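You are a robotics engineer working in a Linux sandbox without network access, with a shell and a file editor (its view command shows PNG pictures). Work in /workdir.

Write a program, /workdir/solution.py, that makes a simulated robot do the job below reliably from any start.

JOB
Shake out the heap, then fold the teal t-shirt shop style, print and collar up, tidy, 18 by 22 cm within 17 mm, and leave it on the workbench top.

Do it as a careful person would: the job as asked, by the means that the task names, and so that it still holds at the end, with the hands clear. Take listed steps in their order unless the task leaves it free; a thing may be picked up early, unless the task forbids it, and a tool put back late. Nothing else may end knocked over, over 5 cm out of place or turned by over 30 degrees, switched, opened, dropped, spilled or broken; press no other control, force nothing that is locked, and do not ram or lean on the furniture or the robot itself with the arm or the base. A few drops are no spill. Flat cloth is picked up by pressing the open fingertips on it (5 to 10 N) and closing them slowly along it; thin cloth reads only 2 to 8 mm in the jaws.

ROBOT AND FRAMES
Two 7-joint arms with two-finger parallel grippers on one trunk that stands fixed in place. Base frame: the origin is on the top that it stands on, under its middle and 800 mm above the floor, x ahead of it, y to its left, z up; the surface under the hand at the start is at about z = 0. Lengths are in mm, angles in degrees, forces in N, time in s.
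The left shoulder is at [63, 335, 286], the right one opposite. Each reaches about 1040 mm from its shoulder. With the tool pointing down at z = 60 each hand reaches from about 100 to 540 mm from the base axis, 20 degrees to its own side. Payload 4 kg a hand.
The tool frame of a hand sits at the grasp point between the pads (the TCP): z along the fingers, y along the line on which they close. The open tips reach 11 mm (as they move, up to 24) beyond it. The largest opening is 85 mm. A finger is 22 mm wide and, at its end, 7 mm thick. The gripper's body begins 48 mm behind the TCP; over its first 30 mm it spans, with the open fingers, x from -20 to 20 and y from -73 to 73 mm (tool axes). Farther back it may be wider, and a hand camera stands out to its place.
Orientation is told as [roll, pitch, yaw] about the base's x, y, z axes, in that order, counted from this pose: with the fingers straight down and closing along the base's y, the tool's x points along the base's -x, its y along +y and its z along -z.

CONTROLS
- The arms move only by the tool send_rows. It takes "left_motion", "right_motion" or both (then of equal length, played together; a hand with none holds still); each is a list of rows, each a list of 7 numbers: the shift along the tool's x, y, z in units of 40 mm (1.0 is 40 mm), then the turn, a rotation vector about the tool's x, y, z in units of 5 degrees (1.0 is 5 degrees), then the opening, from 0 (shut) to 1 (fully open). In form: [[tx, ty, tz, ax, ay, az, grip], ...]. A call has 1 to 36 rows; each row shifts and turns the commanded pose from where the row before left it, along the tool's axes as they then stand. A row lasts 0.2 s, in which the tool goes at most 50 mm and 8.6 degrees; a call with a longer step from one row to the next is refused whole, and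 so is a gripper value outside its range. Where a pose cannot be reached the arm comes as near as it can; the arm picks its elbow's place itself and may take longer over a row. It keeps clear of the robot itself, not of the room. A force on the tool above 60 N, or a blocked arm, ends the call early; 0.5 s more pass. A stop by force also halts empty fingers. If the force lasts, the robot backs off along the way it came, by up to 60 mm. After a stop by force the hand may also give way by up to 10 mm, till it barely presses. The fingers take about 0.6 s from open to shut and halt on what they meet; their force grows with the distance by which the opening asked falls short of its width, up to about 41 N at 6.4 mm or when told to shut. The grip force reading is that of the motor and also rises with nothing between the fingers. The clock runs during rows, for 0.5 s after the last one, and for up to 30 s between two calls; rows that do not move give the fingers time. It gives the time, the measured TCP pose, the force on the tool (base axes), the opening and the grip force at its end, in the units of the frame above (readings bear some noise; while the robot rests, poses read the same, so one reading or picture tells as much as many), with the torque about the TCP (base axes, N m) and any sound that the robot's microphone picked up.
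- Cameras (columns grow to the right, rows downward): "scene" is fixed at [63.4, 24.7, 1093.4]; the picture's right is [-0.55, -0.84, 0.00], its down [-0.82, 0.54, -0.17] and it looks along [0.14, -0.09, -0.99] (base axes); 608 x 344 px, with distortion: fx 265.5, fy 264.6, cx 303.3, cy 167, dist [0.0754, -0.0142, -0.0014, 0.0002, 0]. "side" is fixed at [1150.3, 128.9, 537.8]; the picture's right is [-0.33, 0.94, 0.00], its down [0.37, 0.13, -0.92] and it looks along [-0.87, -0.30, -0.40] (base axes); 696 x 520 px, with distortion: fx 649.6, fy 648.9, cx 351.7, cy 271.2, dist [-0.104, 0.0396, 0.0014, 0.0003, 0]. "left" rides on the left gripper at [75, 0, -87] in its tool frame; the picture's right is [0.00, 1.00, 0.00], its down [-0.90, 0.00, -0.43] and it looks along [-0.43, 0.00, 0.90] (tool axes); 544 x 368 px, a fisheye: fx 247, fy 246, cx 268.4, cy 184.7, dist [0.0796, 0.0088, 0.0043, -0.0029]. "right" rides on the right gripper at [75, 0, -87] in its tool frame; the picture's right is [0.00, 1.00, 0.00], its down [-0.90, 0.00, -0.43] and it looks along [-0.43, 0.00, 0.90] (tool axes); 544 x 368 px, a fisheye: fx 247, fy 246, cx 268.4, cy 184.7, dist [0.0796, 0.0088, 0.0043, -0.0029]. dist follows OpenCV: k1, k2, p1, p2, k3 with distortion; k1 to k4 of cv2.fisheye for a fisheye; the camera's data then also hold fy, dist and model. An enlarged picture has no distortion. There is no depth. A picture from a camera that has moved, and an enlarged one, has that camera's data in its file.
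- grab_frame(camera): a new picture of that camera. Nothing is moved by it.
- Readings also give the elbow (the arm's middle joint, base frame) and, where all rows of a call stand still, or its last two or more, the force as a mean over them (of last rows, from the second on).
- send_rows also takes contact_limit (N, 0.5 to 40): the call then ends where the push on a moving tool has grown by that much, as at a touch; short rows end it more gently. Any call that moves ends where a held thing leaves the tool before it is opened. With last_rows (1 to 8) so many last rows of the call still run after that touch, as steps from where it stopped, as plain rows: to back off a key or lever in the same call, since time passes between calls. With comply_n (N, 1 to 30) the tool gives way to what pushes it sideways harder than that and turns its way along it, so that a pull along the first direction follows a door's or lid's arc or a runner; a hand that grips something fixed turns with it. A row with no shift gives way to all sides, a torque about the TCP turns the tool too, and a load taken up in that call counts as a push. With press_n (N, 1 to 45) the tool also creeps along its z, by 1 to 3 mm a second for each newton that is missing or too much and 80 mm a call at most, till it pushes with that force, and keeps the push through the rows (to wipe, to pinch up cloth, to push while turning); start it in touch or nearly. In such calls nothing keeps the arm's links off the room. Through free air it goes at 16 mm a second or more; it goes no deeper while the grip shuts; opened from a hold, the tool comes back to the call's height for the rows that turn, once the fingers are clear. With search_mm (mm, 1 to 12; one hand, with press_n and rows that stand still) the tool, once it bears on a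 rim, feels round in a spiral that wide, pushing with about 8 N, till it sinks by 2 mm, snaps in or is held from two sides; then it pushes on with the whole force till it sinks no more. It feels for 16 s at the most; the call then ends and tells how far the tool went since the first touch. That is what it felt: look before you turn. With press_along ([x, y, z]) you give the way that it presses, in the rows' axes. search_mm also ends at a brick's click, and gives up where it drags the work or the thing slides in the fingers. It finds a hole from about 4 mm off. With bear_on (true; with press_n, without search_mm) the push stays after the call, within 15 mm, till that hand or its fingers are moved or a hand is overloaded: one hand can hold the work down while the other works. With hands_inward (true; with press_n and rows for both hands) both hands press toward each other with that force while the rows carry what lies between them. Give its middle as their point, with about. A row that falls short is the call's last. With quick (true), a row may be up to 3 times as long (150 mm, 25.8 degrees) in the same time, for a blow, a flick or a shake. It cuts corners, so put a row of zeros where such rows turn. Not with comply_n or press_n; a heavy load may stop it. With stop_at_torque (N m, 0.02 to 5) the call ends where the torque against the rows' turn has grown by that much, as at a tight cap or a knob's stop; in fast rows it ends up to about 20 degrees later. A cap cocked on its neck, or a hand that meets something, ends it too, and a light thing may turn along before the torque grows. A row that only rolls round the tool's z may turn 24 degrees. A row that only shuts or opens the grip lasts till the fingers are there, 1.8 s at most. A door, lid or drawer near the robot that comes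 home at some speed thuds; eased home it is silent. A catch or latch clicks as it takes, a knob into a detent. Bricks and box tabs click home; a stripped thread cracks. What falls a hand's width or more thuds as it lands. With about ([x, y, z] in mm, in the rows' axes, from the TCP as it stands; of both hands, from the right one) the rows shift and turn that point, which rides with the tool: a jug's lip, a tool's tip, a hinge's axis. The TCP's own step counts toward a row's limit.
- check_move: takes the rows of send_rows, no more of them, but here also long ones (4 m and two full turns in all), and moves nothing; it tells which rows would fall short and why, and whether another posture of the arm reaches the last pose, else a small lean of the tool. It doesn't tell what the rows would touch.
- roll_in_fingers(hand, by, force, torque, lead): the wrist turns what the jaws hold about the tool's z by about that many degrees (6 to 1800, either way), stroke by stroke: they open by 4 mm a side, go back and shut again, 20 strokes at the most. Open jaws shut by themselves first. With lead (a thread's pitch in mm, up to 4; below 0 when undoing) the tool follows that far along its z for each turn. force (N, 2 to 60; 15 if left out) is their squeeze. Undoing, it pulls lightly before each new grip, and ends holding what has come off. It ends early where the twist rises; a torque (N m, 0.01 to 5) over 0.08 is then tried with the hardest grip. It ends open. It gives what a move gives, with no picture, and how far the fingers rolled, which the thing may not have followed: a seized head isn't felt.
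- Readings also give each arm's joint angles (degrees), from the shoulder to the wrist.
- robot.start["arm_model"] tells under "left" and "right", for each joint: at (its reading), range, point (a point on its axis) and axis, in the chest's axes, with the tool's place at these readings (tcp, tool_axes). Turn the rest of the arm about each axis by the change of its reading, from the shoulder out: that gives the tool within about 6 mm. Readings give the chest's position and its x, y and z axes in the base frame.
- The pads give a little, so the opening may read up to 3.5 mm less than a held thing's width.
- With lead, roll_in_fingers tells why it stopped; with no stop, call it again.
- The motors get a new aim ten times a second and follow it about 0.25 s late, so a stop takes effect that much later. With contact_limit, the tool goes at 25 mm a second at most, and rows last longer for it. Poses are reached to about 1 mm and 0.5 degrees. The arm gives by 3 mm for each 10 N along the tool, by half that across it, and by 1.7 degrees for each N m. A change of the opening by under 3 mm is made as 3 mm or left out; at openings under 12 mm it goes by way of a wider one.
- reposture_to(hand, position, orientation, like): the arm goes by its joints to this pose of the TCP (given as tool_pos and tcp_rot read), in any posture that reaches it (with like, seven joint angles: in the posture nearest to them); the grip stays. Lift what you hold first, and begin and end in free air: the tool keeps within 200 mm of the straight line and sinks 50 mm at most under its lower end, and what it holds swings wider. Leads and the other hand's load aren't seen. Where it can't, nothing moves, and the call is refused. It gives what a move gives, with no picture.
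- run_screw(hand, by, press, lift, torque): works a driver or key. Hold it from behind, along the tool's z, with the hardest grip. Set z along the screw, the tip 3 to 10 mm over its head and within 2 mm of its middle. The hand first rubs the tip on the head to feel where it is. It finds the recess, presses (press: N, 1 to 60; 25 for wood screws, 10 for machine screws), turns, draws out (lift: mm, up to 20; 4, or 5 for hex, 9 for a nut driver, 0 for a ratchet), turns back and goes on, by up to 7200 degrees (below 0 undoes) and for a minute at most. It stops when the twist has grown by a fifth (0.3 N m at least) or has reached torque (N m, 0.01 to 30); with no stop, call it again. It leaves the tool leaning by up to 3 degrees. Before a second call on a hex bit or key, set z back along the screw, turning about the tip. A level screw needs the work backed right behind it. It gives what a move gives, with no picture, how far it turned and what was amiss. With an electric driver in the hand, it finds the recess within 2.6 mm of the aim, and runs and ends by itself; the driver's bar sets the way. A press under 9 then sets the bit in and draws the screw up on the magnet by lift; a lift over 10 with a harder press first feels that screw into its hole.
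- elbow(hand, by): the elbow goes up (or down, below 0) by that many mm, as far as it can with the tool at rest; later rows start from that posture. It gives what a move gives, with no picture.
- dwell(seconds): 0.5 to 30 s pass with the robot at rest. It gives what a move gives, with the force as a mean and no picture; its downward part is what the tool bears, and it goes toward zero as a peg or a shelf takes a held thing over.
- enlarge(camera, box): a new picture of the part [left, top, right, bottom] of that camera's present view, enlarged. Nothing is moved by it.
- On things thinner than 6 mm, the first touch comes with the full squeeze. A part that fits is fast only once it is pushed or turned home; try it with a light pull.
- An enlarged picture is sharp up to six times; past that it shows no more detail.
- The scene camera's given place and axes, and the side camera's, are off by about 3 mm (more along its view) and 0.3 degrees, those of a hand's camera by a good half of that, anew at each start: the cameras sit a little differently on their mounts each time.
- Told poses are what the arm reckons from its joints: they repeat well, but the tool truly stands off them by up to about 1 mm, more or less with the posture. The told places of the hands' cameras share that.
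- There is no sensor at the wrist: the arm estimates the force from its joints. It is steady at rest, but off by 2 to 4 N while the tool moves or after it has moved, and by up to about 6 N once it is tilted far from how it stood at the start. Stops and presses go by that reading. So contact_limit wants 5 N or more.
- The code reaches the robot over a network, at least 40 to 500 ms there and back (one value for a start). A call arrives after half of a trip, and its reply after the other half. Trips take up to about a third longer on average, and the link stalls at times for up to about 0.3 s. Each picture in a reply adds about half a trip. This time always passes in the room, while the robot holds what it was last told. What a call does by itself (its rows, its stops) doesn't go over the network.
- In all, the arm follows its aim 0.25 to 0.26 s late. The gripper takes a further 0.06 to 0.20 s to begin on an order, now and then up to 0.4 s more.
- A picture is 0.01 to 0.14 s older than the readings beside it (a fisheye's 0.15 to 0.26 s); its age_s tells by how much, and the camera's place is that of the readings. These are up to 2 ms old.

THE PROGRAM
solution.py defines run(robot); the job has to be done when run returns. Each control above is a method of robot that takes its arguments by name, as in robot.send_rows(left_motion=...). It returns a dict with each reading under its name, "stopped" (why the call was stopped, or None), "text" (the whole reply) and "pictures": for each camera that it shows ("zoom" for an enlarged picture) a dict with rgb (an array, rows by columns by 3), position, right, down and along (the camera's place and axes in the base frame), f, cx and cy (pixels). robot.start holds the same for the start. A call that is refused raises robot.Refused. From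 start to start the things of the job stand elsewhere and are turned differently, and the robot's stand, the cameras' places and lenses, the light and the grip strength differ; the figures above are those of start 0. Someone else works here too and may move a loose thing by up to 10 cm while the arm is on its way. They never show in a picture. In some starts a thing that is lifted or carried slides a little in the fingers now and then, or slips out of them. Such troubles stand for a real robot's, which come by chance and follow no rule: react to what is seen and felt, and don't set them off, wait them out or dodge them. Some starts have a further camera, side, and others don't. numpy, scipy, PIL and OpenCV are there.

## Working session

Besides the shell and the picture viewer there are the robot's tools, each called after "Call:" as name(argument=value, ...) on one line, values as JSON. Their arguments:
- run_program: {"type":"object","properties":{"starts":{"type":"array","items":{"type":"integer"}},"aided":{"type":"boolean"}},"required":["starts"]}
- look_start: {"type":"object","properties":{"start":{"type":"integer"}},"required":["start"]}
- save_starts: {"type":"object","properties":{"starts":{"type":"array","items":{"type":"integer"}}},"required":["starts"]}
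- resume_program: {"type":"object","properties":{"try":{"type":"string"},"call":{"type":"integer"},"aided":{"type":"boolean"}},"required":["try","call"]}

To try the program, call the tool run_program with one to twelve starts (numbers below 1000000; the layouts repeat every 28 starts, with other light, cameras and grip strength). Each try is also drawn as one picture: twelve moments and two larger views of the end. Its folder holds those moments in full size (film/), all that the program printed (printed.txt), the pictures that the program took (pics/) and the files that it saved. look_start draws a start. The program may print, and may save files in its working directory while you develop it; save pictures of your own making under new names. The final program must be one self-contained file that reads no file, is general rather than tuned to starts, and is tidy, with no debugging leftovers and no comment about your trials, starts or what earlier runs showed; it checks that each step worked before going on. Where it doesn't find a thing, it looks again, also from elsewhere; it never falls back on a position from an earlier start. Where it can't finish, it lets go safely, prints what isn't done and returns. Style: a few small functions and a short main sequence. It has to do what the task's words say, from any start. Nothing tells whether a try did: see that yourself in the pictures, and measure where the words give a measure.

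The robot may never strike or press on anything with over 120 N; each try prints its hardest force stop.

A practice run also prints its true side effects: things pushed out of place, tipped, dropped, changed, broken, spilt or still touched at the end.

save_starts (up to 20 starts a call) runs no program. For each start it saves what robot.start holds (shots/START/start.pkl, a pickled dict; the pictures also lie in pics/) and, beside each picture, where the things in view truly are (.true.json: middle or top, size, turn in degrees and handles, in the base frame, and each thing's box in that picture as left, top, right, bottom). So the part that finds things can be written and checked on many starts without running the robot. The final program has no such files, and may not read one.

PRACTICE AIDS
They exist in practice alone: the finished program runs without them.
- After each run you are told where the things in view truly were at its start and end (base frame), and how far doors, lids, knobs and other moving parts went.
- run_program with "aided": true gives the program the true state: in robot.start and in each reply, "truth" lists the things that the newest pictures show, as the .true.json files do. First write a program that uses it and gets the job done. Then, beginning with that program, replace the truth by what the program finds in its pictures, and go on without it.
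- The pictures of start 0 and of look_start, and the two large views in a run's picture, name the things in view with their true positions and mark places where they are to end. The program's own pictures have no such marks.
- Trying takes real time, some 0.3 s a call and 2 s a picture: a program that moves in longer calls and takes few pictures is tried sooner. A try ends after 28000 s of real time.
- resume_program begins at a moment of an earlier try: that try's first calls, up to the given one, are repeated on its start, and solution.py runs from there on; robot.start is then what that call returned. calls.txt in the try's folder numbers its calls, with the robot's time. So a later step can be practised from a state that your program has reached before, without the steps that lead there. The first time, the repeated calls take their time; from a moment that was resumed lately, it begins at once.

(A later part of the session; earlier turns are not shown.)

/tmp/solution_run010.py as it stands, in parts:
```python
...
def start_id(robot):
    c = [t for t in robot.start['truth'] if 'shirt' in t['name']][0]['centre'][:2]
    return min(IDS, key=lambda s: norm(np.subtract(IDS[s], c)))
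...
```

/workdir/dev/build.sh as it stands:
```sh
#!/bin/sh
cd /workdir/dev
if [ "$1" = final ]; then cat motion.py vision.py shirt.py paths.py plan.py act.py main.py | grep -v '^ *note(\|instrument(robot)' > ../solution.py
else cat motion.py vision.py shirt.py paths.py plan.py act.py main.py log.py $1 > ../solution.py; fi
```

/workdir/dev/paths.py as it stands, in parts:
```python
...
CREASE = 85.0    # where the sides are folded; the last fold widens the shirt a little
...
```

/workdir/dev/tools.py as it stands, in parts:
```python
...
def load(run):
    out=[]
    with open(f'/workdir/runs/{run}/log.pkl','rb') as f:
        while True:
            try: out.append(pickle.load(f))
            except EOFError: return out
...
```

```bash
cd /workdir; ls -d runs/*_start17 runs/*_start1 2>/dev/null; ls shots/17/pics shots/1/pics; python3 - <<'E'
import json,glob
for s in (17,1):
    seen={}
    for f in glob.glob(f'/workdir/shots/{s}/pics/*.true.json'):
        for t in json.load(open(f))['things']: seen[t['name']]={k:v for k,v in t.items() if k not in('name','box','corners','own_corners')}
    print(s)
    for k,v in seen.items(): print('  ',k,v)
import cv2, numpy as np
ims=[]
for s in (17,1):
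    for c in ('scene','side'):
        f=glob.glob(f'/workdir/shots/{s}/pics/*{c}.png')
        if f: im=cv2.imread(f[0]); ims.append(cv2.resize(im,(850,480 if c=='scene' else 480)))
        else: ims.append(np.zeros((480,850,3),np.uint8))
cv2.imwrite('/workdir/v/a.png',np.vstack([np.hstack(ims[:2]),np.hstack(ims[2:])]))
E
```

```text
shots/1/pics:
000_left.json
000_left.png
000_left.true.json
000_right.json
000_right.png
000_right.true.json
000_scene.json
000_scene.png
000_scene.true.json
000_side.json
000_side.png
000_side.true.json

shots/17/pics:
000_left.json
000_left.png
000_left.true.json
000_right.json
000_right.png
000_right.true.json
000_scene.json
000_scene.png
000_scene.true.json
000_side.json
000_side.png
000_side.true.json
17
   workbench top {'top': [225.0, 240.0, 0.0], 'size': [1960.0, 720.0], 'yaw': -90.0}
   teal t-shirt {'centre': [46.0, 836.0, 32.0], 'top_z': 111.0, 'lies_open': 0.21, 'neck': [128.0, 809.0, 5.0]}
   parts bin {'centre': [314.0, -340.0, 38.0], 'size': [105.0, 139.0, 76.0], 'yaw': -90.0, 'tilt': 0, 'foot_top_z': [0.0, 76.0]}
   vise handle {'centre': [514.0, 164.0, 47.0], 'handles': [[514.0, 125.0, 47.0]], 'moves': 'turns', 'axis': [0.0, -1.0, 0.0], 'pivot': [514.0, 335.0, 47.0], 'now': 0.0, 'shut_open': [0.0, 360.0]}
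   long bolt {'centre': [505.0, 374.0, 89.0], 'size': [11.0, 13.0, 49.0], 'yaw': -90.0, 'tilt': 0, 'foot_top_z': [64.0, 113.0]}
   vise release button {'centre': [466.0, 277.0, 48.0], 'handles': [[461.0, 277.0, 48.0]], 'moves': 'slides', 'axis': [1.0, 0.0, 0.0], 'now': -0.0, 'shut_open': [0.0, 6.0]}
   test block {'centre': [345.0, 960.0, 34.0], 'size': [62.0, 56.0, 67.0], 'yaw': -82.0, 'tilt': 0, 'foot_top_z': [0.0, 67.0]}
   sash bolt {'centre': [623.0, 894.0, 236.0], 'handles': [[614.0, 893.0, 241.0]], 'moves': 'slides', 'axis': [0.0, 0.0, 1.0], 'now': -0.0, 'shut_open': [0.0, 22.0]}
   vise jaw {'centre': [514.0, 346.0, 33.0], 'handles': [[514.0, 350.0, 58.0]], 'moves': 'slides', 'axis': [0.0, -1.0, 0.0], 'now': 61.6, 'shut_open': [0.0, 97.0]}
   short bolt {'centre': [344.0, -347.0, 8.0], 'size': [11.0, 13.0, 30.0], 'yaw': 131.0, 'tilt': 84, 'foot_top_z': [-2.0, 17.0]}
   sash lever {'centre': [620.0, 920.0, 117.0], 'handles': [[617.0, 917.0, 155.0]], 'moves': 'turns', 'axis': [-1.0, 0.0, 0.0], 'pivot': [625.0, 922.0, 80.0], 'now': -0.0, 'shut_open': [0.0, 80.0]}
   medium bolt {'centre': [341.0, -363.0, 10.0], 'size': [11.0, 13.0, 36.0], 'yaw': 48.0, 'tilt': 77, 'foot_top_z': [-2.0, 22.0]}
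1
   workbench top {'top': [-25.0, -40.0, 0.0], 'size': [1960.0, 720.0], 'yaw': 90.0}
   teal t-shirt {'centre': [169.0, -573.0, 32.0], 'top_z': 111.0, 'lies_open': 0.21, 'neck': [89.0, -538.0, 5.0]}
```

View /workdir/v/a.png

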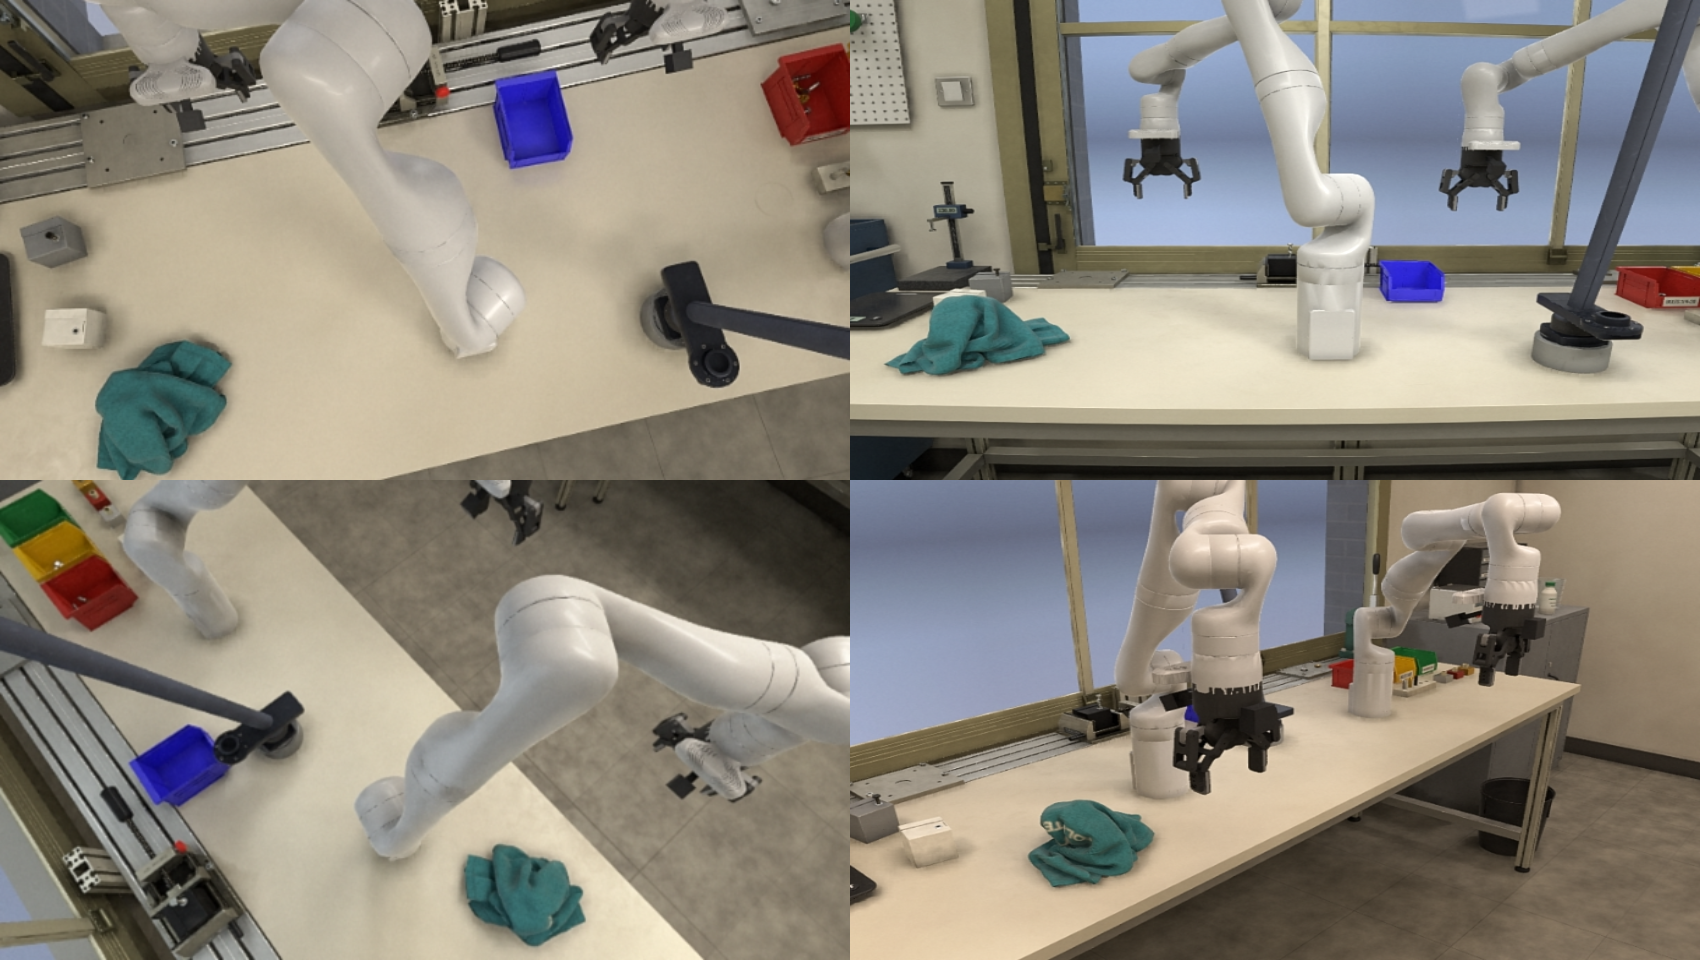

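```bash
cd /workdir; cat > dev/x9.py <<'E'
def variant(robot):
    global TIME_LIMIT
    TIME_LIMIT = 800
E
sh dev/build.sh x9.py; sed -i 's/TIME_LIMIT = 800/TIME_LIMIT = 110/' solution.py; (OUT=b V=1 timeout 560 python3 dev/mock.py 17 1 > /tmp/m1.txt 2>&1 &); V=1 timeout 560 python3 dev/mock.py 9 4 > /tmp/m2.txt 2>&1; sleep 20; grep -v "option\| body" /tmp/m2.txt | cut -c1-170; grep -v " body" /tmp/m1.txt | cut -c1-170
```

```text
  9 tip ['l strain 20 j7 -31 z 310'] {'strain': 21, 'j7': 105, 'arm': 219, 'mast': 251, 'cam': 204, 'post': 251}
  lay [] {'strain': 0, 'j7': 135, 'arm': 190, 'mast': 212, 'cam': 190, 'post': 187}
  lay ['l strain 39 j7 -51 z 370'] {'strain': 40, 'j7': 149, 'arm': 154, 'mast': 114, 'cam': 139, 'post': 112}
  side [] {'strain': 11, 'j7': 123, 'arm': 130, 'mast': 121, 'cam': 89, 'post': 79}
  side [] {'strain': 0, 'j7': 134, 'arm': 210, 'mast': 243, 'cam': 182, 'post': 223}
  top [] {'strain': 0, 'j7': 113, 'arm': 102, 'mast': 136, 'cam': 107, 'post': 82}
Folded to 172 by 221 mm.

9: sim 179 cpu 54
NOTE #12 t=9.8 area 28864 share 0.18 print 0 folding - []
PLAN fold_places (array([[ 296., -240., -165.],        [ 296., -216., -165.], 13.0s
NOTE #12 t=9.8 sleeve hand 1882 1422 best place [ 296. -240. -165.] 1120
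PLAN strip (array([ 62., 798.]), array([ 344.,  312., -150.])) 0.4s
NOTE #29 t=39.6 area 46264 share 0.27 print 0 folding - ['tip']
NOTE #29 t=39.6 chosen [ 80. 432. 128.] costs [130]
NOTE #48 t=71.2 area 110880 share 0.69 print 76 folding - ['ends']
PLAN fold_places (array([[ 296., -240., -165.],        [ 296., -216., -165.], 3.7s
NOTE #48 t=71.2 chosen [ 296. -216. -165.] costs [1495]
NOTE #68 t=107.5 fold cost 741 own 239 via [[[130, -401], [195, -401], [93, -401]], [[183, -115], [248, -115], [54, -115]]]
NOTE #68 t=107.5 area 142864 share 0.97 print 108 folding - ready
NOTE #68 t=107.5 fold cost 741 own 239 via [[[130, -401], [195, -401], [93, -401]], [[183, -115], [248, -115], [54, -115]]]
NOTE #83 t=131.5 rect [322. 433.] made 1 bounds [[-246.0, -419.0], [77.0, 13.0]] fill 0.74 print 72 frame [ 245. -225.  196.] tidy True
NOTE #83 t=131.5 fold cost 82 own 19 via [[[-128, -395], [-128, -395], [-68, -395]], [[-180, -116], [-180, -116], [-29, -116]]]
NOTE #97 t=153.6 rect [173. 433.] made 2 bounds [[-87.0, -420.0], [87.0, 13.0]] fill 0.96 print 0 frame [ 255. -221.  196.] tidy True
NOTE #97 t=153.6 fold cost 120 own 118 via [[[71, -26], [71, -26], [71, -421]], [[-61, -32], [-61, -32], [-61, -415]]]
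NOTE #112 t=178.8 rect [172. 221.] made 3 bounds [[-86.0, -208.0], [86.0, 13.0]] fill 0.98 print 11936 frame [195. -19. 196.] tidy True

  4 tip ['r strain 0 j7 173 z 266'] {'strain': 0, 'j7': 118, 'arm': 316, 'mast': 166, 'cam': 234, 'post': 89}
  lay [] {'strain': 0, 'j7': 105, 'arm': 180, 'mast': 158, 'cam': 132, 'post': 98}
  lay [] {'strain': 5, 'j7': 142, 'arm': 137, 'mast': 124, 'cam': 124, 'post': 108}
  side [] {'strain': 5, 'j7': 128, 'arm': 167, 'mast': 108, 'cam': 114, 'post': 94}
  side [] {'strain': 0, 'j7': 135, 'arm': 268, 'mast': 237, 'cam': 206, 'post': 238}
  top [] {'strain': 0, 'j7': 118, 'arm': 100, 'mast': 139, 'cam': 129, 'post': 75}
Folded to 177 by 221 mm.

4: sim 178 cpu 60
NOTE #12 t=9.8 area 28740 share 0.18 print 0 folding - []
PLAN fold_places (array([[ 176.,   24.,   30.],        [ 464., -312., -128.], 15.1s
NOTE #12 t=9.8 sleeve hand 240 260 best place [176.  24.  30.] 157
PLAN strip (array([ 548., -318.]), array([152.,  72.,  45.])) 0.7s
NOTE #27 t=40.2 area 45968 share 0.27 print 0 folding - ['tip']
NOTE #27 t=40.2 chosen [440. -72. -45.] costs [228, 8]
NOTE #47 t=72.5 area 111116 share 0.69 print 84 folding - ['ends']
PLAN fold_places (array([[ 176.,   24.,   30.],        [ 464., -312., -128.], 3.2s
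NOTE #47 t=72.5 chosen [176.  24.  30.] costs [491, 324]
NOTE #65 t=105.0 fold cost 189 own 31 via [[[-221, -115], [-221, -115], [34, -115]], [[-132, -405], [-132, -405], [-41, -405]]]
NOTE #65 t=105.0 area 144456 share 1.00 print 76 folding - ready
NOTE #65 t=105.0 fold cost 189 own 31 via [[[-221, -115], [-221, -115], [34, -115]], [[-132, -405], [-132, -405], [-41, -405]]]
NOTE #80 t=128.8 rect [341. 431.] made 1 bounds [[-93.0, -420.0], [248.0, 11.0]] fill 0.75 print 44 frame [202.  46.  26.] tidy True
NOTE #80 t=128.8 fold cost 161 own 100 via [[[182, -114], [182, -114], [-7, -114]], [[129, -400], [129, -400], [35, -400]]]
NOTE #94 t=151.1 rect [177. 433.] made 2 bounds [[-89.0, -420.0], [89.0, 13.0]] fill 0.96 print 0 frame [198.  43.  26.] tidy True
NOTE #94 t=151.1 fold cost 43 own 43 via [[[-65, -31], [-65, -31], [-65, -416]], [[63, -26], [63, -26], [63, -421]]]
NOTE #109 t=177.7 rect [177. 221.] made 3 bounds [[-88.0, -208.0], [88.0, 13.0]] fill 0.98 print 11936 frame [ 292. -146.   26.] tidy True

  17 tip [] {'strain': 7, 'j7': 104, 'arm': 358, 'mast': 342, 'cam': 236, 'post': 262}
  lay [] {'strain': 0, 'j7': 131, 'arm': 194, 'mast': 212, 'cam': 194, 'post': 191}
  lay ['r strain 38 j7 5 z -0', 'r strain 40 j7 6 z -0'] {'strain': 41, 'j7': 150, 'arm': 174, 'mast': 132, 'cam': 156, 'post': 121}
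  lay [] {'strain': 0, 'j7': 119, 'arm': 173, 'mast': 109, 'cam': 106, 'post': 81}
Not done: the shirt could not be laid flat and folded tidily in time

17: sim 144 cpu 53
NOTE #11 t=9.8 area 29012 share 0.18 print 0 folding - []
PLAN fold_places (array([[ 296.,  192.,  -15.],        [ 248., -192., -165.], 12.9s
NOTE #11 t=9.8 sleeve hand 4555 2735 best place [296. 192. -15.] 2524
PLAN strip (array([ 98., 816.]), array([ 344.,  312., -158.])) 0.5s
NOTE #28 t=39.8 area 46148 share 0.27 print 0 folding - ['tip']
NOTE #28 t=39.8 chosen [ 56. 432. 142.] costs [291]
NOTE #47 t=71.4 area 111228 share 0.69 print 76 folding - ['ends']
PLAN fold_places (array([[ 296.,  192.,  -15.],        [ 248., -192., -165.], 4.2s
NOTE #47 t=71.4 option 1 reach 120 lay 244 folding 2462 goal [296. 192. -15.]
NOTE #47 t=71.4 option -1 reach 2640 lay 1784 folding 4872 goal [296. 120. -30.]
NOTE #47 t=71.4 chosen [296. 192. -15.] costs [2825]
NOTE #66 t=106.6 fold cost 1188 own 446 via [[[-223, -117], [-318, -117], [-44, -117]], [[-130, -372], [-225, -372], [-123, -372]]]
NOTE #66 t=106.6 area 144068 share 0.99 print 100 folding - ['hem']
PLAN fold_places (array([[ 296.,  192.,  -15.],        [ 248., -192., -165.], 3.2s
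NOTE #66 t=106.6 option 1 reach 101 lay 333 folding 2446 goal [296. 192. -15.]
NOTE #66 t=106.6 option -1 reach 37 lay 1470 folding 4849 goal [296. 120. -30.]
NOTE #66 t=106.6 chosen [296. 192. -15.] costs [2881]
NOTE #85 t=140.6 fold cost 1575 own 335 via [[[-182, -116], [-277, -116], [-85, -116]], [[-129, -397], [-224, -397], [-124, -397]]]
NOTE #85 t=140.6 area 144168 share 0.99 print 132 folding - ['hem']

  1 tip ['r strain 106 j7 47 z 414', 'r strain 28 j7 68 z 170'] {'strain': 109, 'j7': 131, 'arm': 285, 'mast': 306, 'cam': 212, 'post': 196}
  lay [] {'strain': 0, 'j7': 97, 'arm': 174, 'mast': 165, 'cam': 172, 'post': 164}
  1 tip ['l strain 106 j7 -58 z 335', 'l strain 123 j7 -46 z 419'] {'strain': 128, 'j7': 87, 'arm': 207, 'mast': 177, 'cam': 195, 'post': 189}
Not done: the shirt could not be laid flat and folded tidily in time

1: sim 115 cpu 45
NOTE #12 t=9.8 area 28652 share 0.18 print 0 folding - []
PLAN fold_places (array([[ 272.,  240.,   -8.],        [ 272., -240., -172.], 16.5s
NOTE #12 t=9.8 sleeve hand 3541 2638 best place [272. 240.  -8.] 2026
PLAN strip (array([ 224., -696.]), array([ 224., -696., -180.])) 0.7s
NOTE #31 t=44.8 area 46128 share 0.27 print 0 folding - ['tip']
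NOTE #31 t=44.8 chosen [ -40. -264.   38.] costs [815]
NOTE #50 t=76.8 area 110940 share 0.69 print 144 folding - ['ends']
PLAN fold_places (array([[ 272.,  240.,   -8.],        [ 272., -240., -172.], 3.2s
NOTE #50 t=76.8 option 1 reach 28 lay 448 folding 2304 goal [ 224. -240. -180.]
NOTE #50 t=76.8 option -1 reach 792 lay 731 folding 2647 goal [200. -24.  15.]
PLAN fold_places (array([[ 272.,  240.,   -8.],        [ 272., -240., -172.], 2.9s
NOTE #50 t=76.8 sleeve hand 3155 2305 best place [272. 240.  -8.] 1673
PLAN strip (array([224., -30.]), array([ 224.,    0., -180.])) 0.8s
NOTE #69 t=111.8 area 45860 share 0.27 print 0 folding - ['tip']
```

View /workdir/v/b.png

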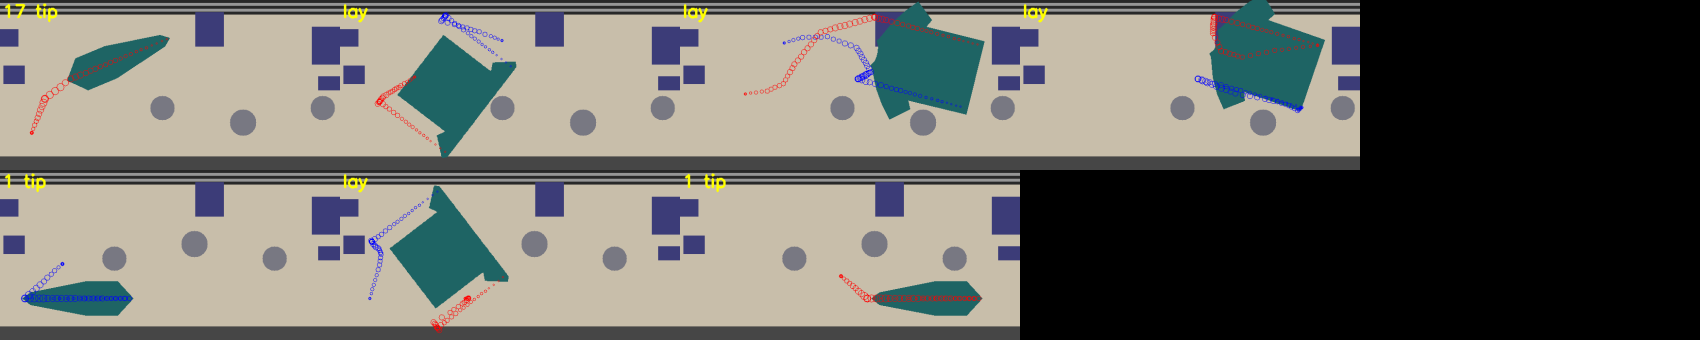

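```bash
cd /workdir; cat > dev/x10.py <<'E'
def variant(robot):
    global TIME_LIMIT, is_tidy
    TIME_LIMIT = 850
    redo = [{3: 3, 7: 3, 14: 3, 23: 2, 0: 1}.get(start_id(robot))]
    plain = is_tidy
    def is_tidy(sight, frame, made):
        if made == redo[0]:
            redo.append(0)
            if len(redo) == 3: redo[0] = None
            return False
        return plain(sight, frame, made)
E
sh dev/build.sh x10.py; timeout 300 python3 dev/mock.py 0 2>&1 | tail -22
```

```text
  0 tip [] {'strain': 18, 'j7': 105, 'arm': 320, 'mast': 263, 'cam': 236, 'post': 227}
  lay [] {'strain': 1, 'j7': 118, 'arm': 171, 'mast': 129, 'cam': 154, 'post': 137}
  lay [] {'strain': 0, 'j7': 117, 'arm': 174, 'mast': 176, 'cam': 120, 'post': 172}
  side [] {'strain': 0, 'j7': 119, 'arm': 252, 'mast': 256, 'cam': 200, 'post': 277}
The folds are not tidy; shaking the shirt out again.
  0 tip [] {'strain': 0, 'j7': 107, 'arm': 159, 'mast': 153, 'cam': 119, 'post': 103}
  lay [] {'strain': 0, 'j7': 121, 'arm': 178, 'mast': 117, 'cam': 147, 'post': 137}
  lay [] {'strain': 0, 'j7': 109, 'arm': 165, 'mast': 176, 'cam': 107, 'post': 172}
  side [] {'strain': 6, 'j7': 119, 'arm': 168, 'mast': 119, 'cam': 110, 'post': 92}
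  side [] {'strain': 0, 'j7': 125, 'arm': 267, 'mast': 256, 'cam': 207, 'post': 267}
  top [] {'strain': 0, 'j7': 124, 'arm': 126, 'mast': 157, 'cam': 136, 'post': 102}
Folded to 176 by 220 mm.

0: sim 299 cpu 51
```

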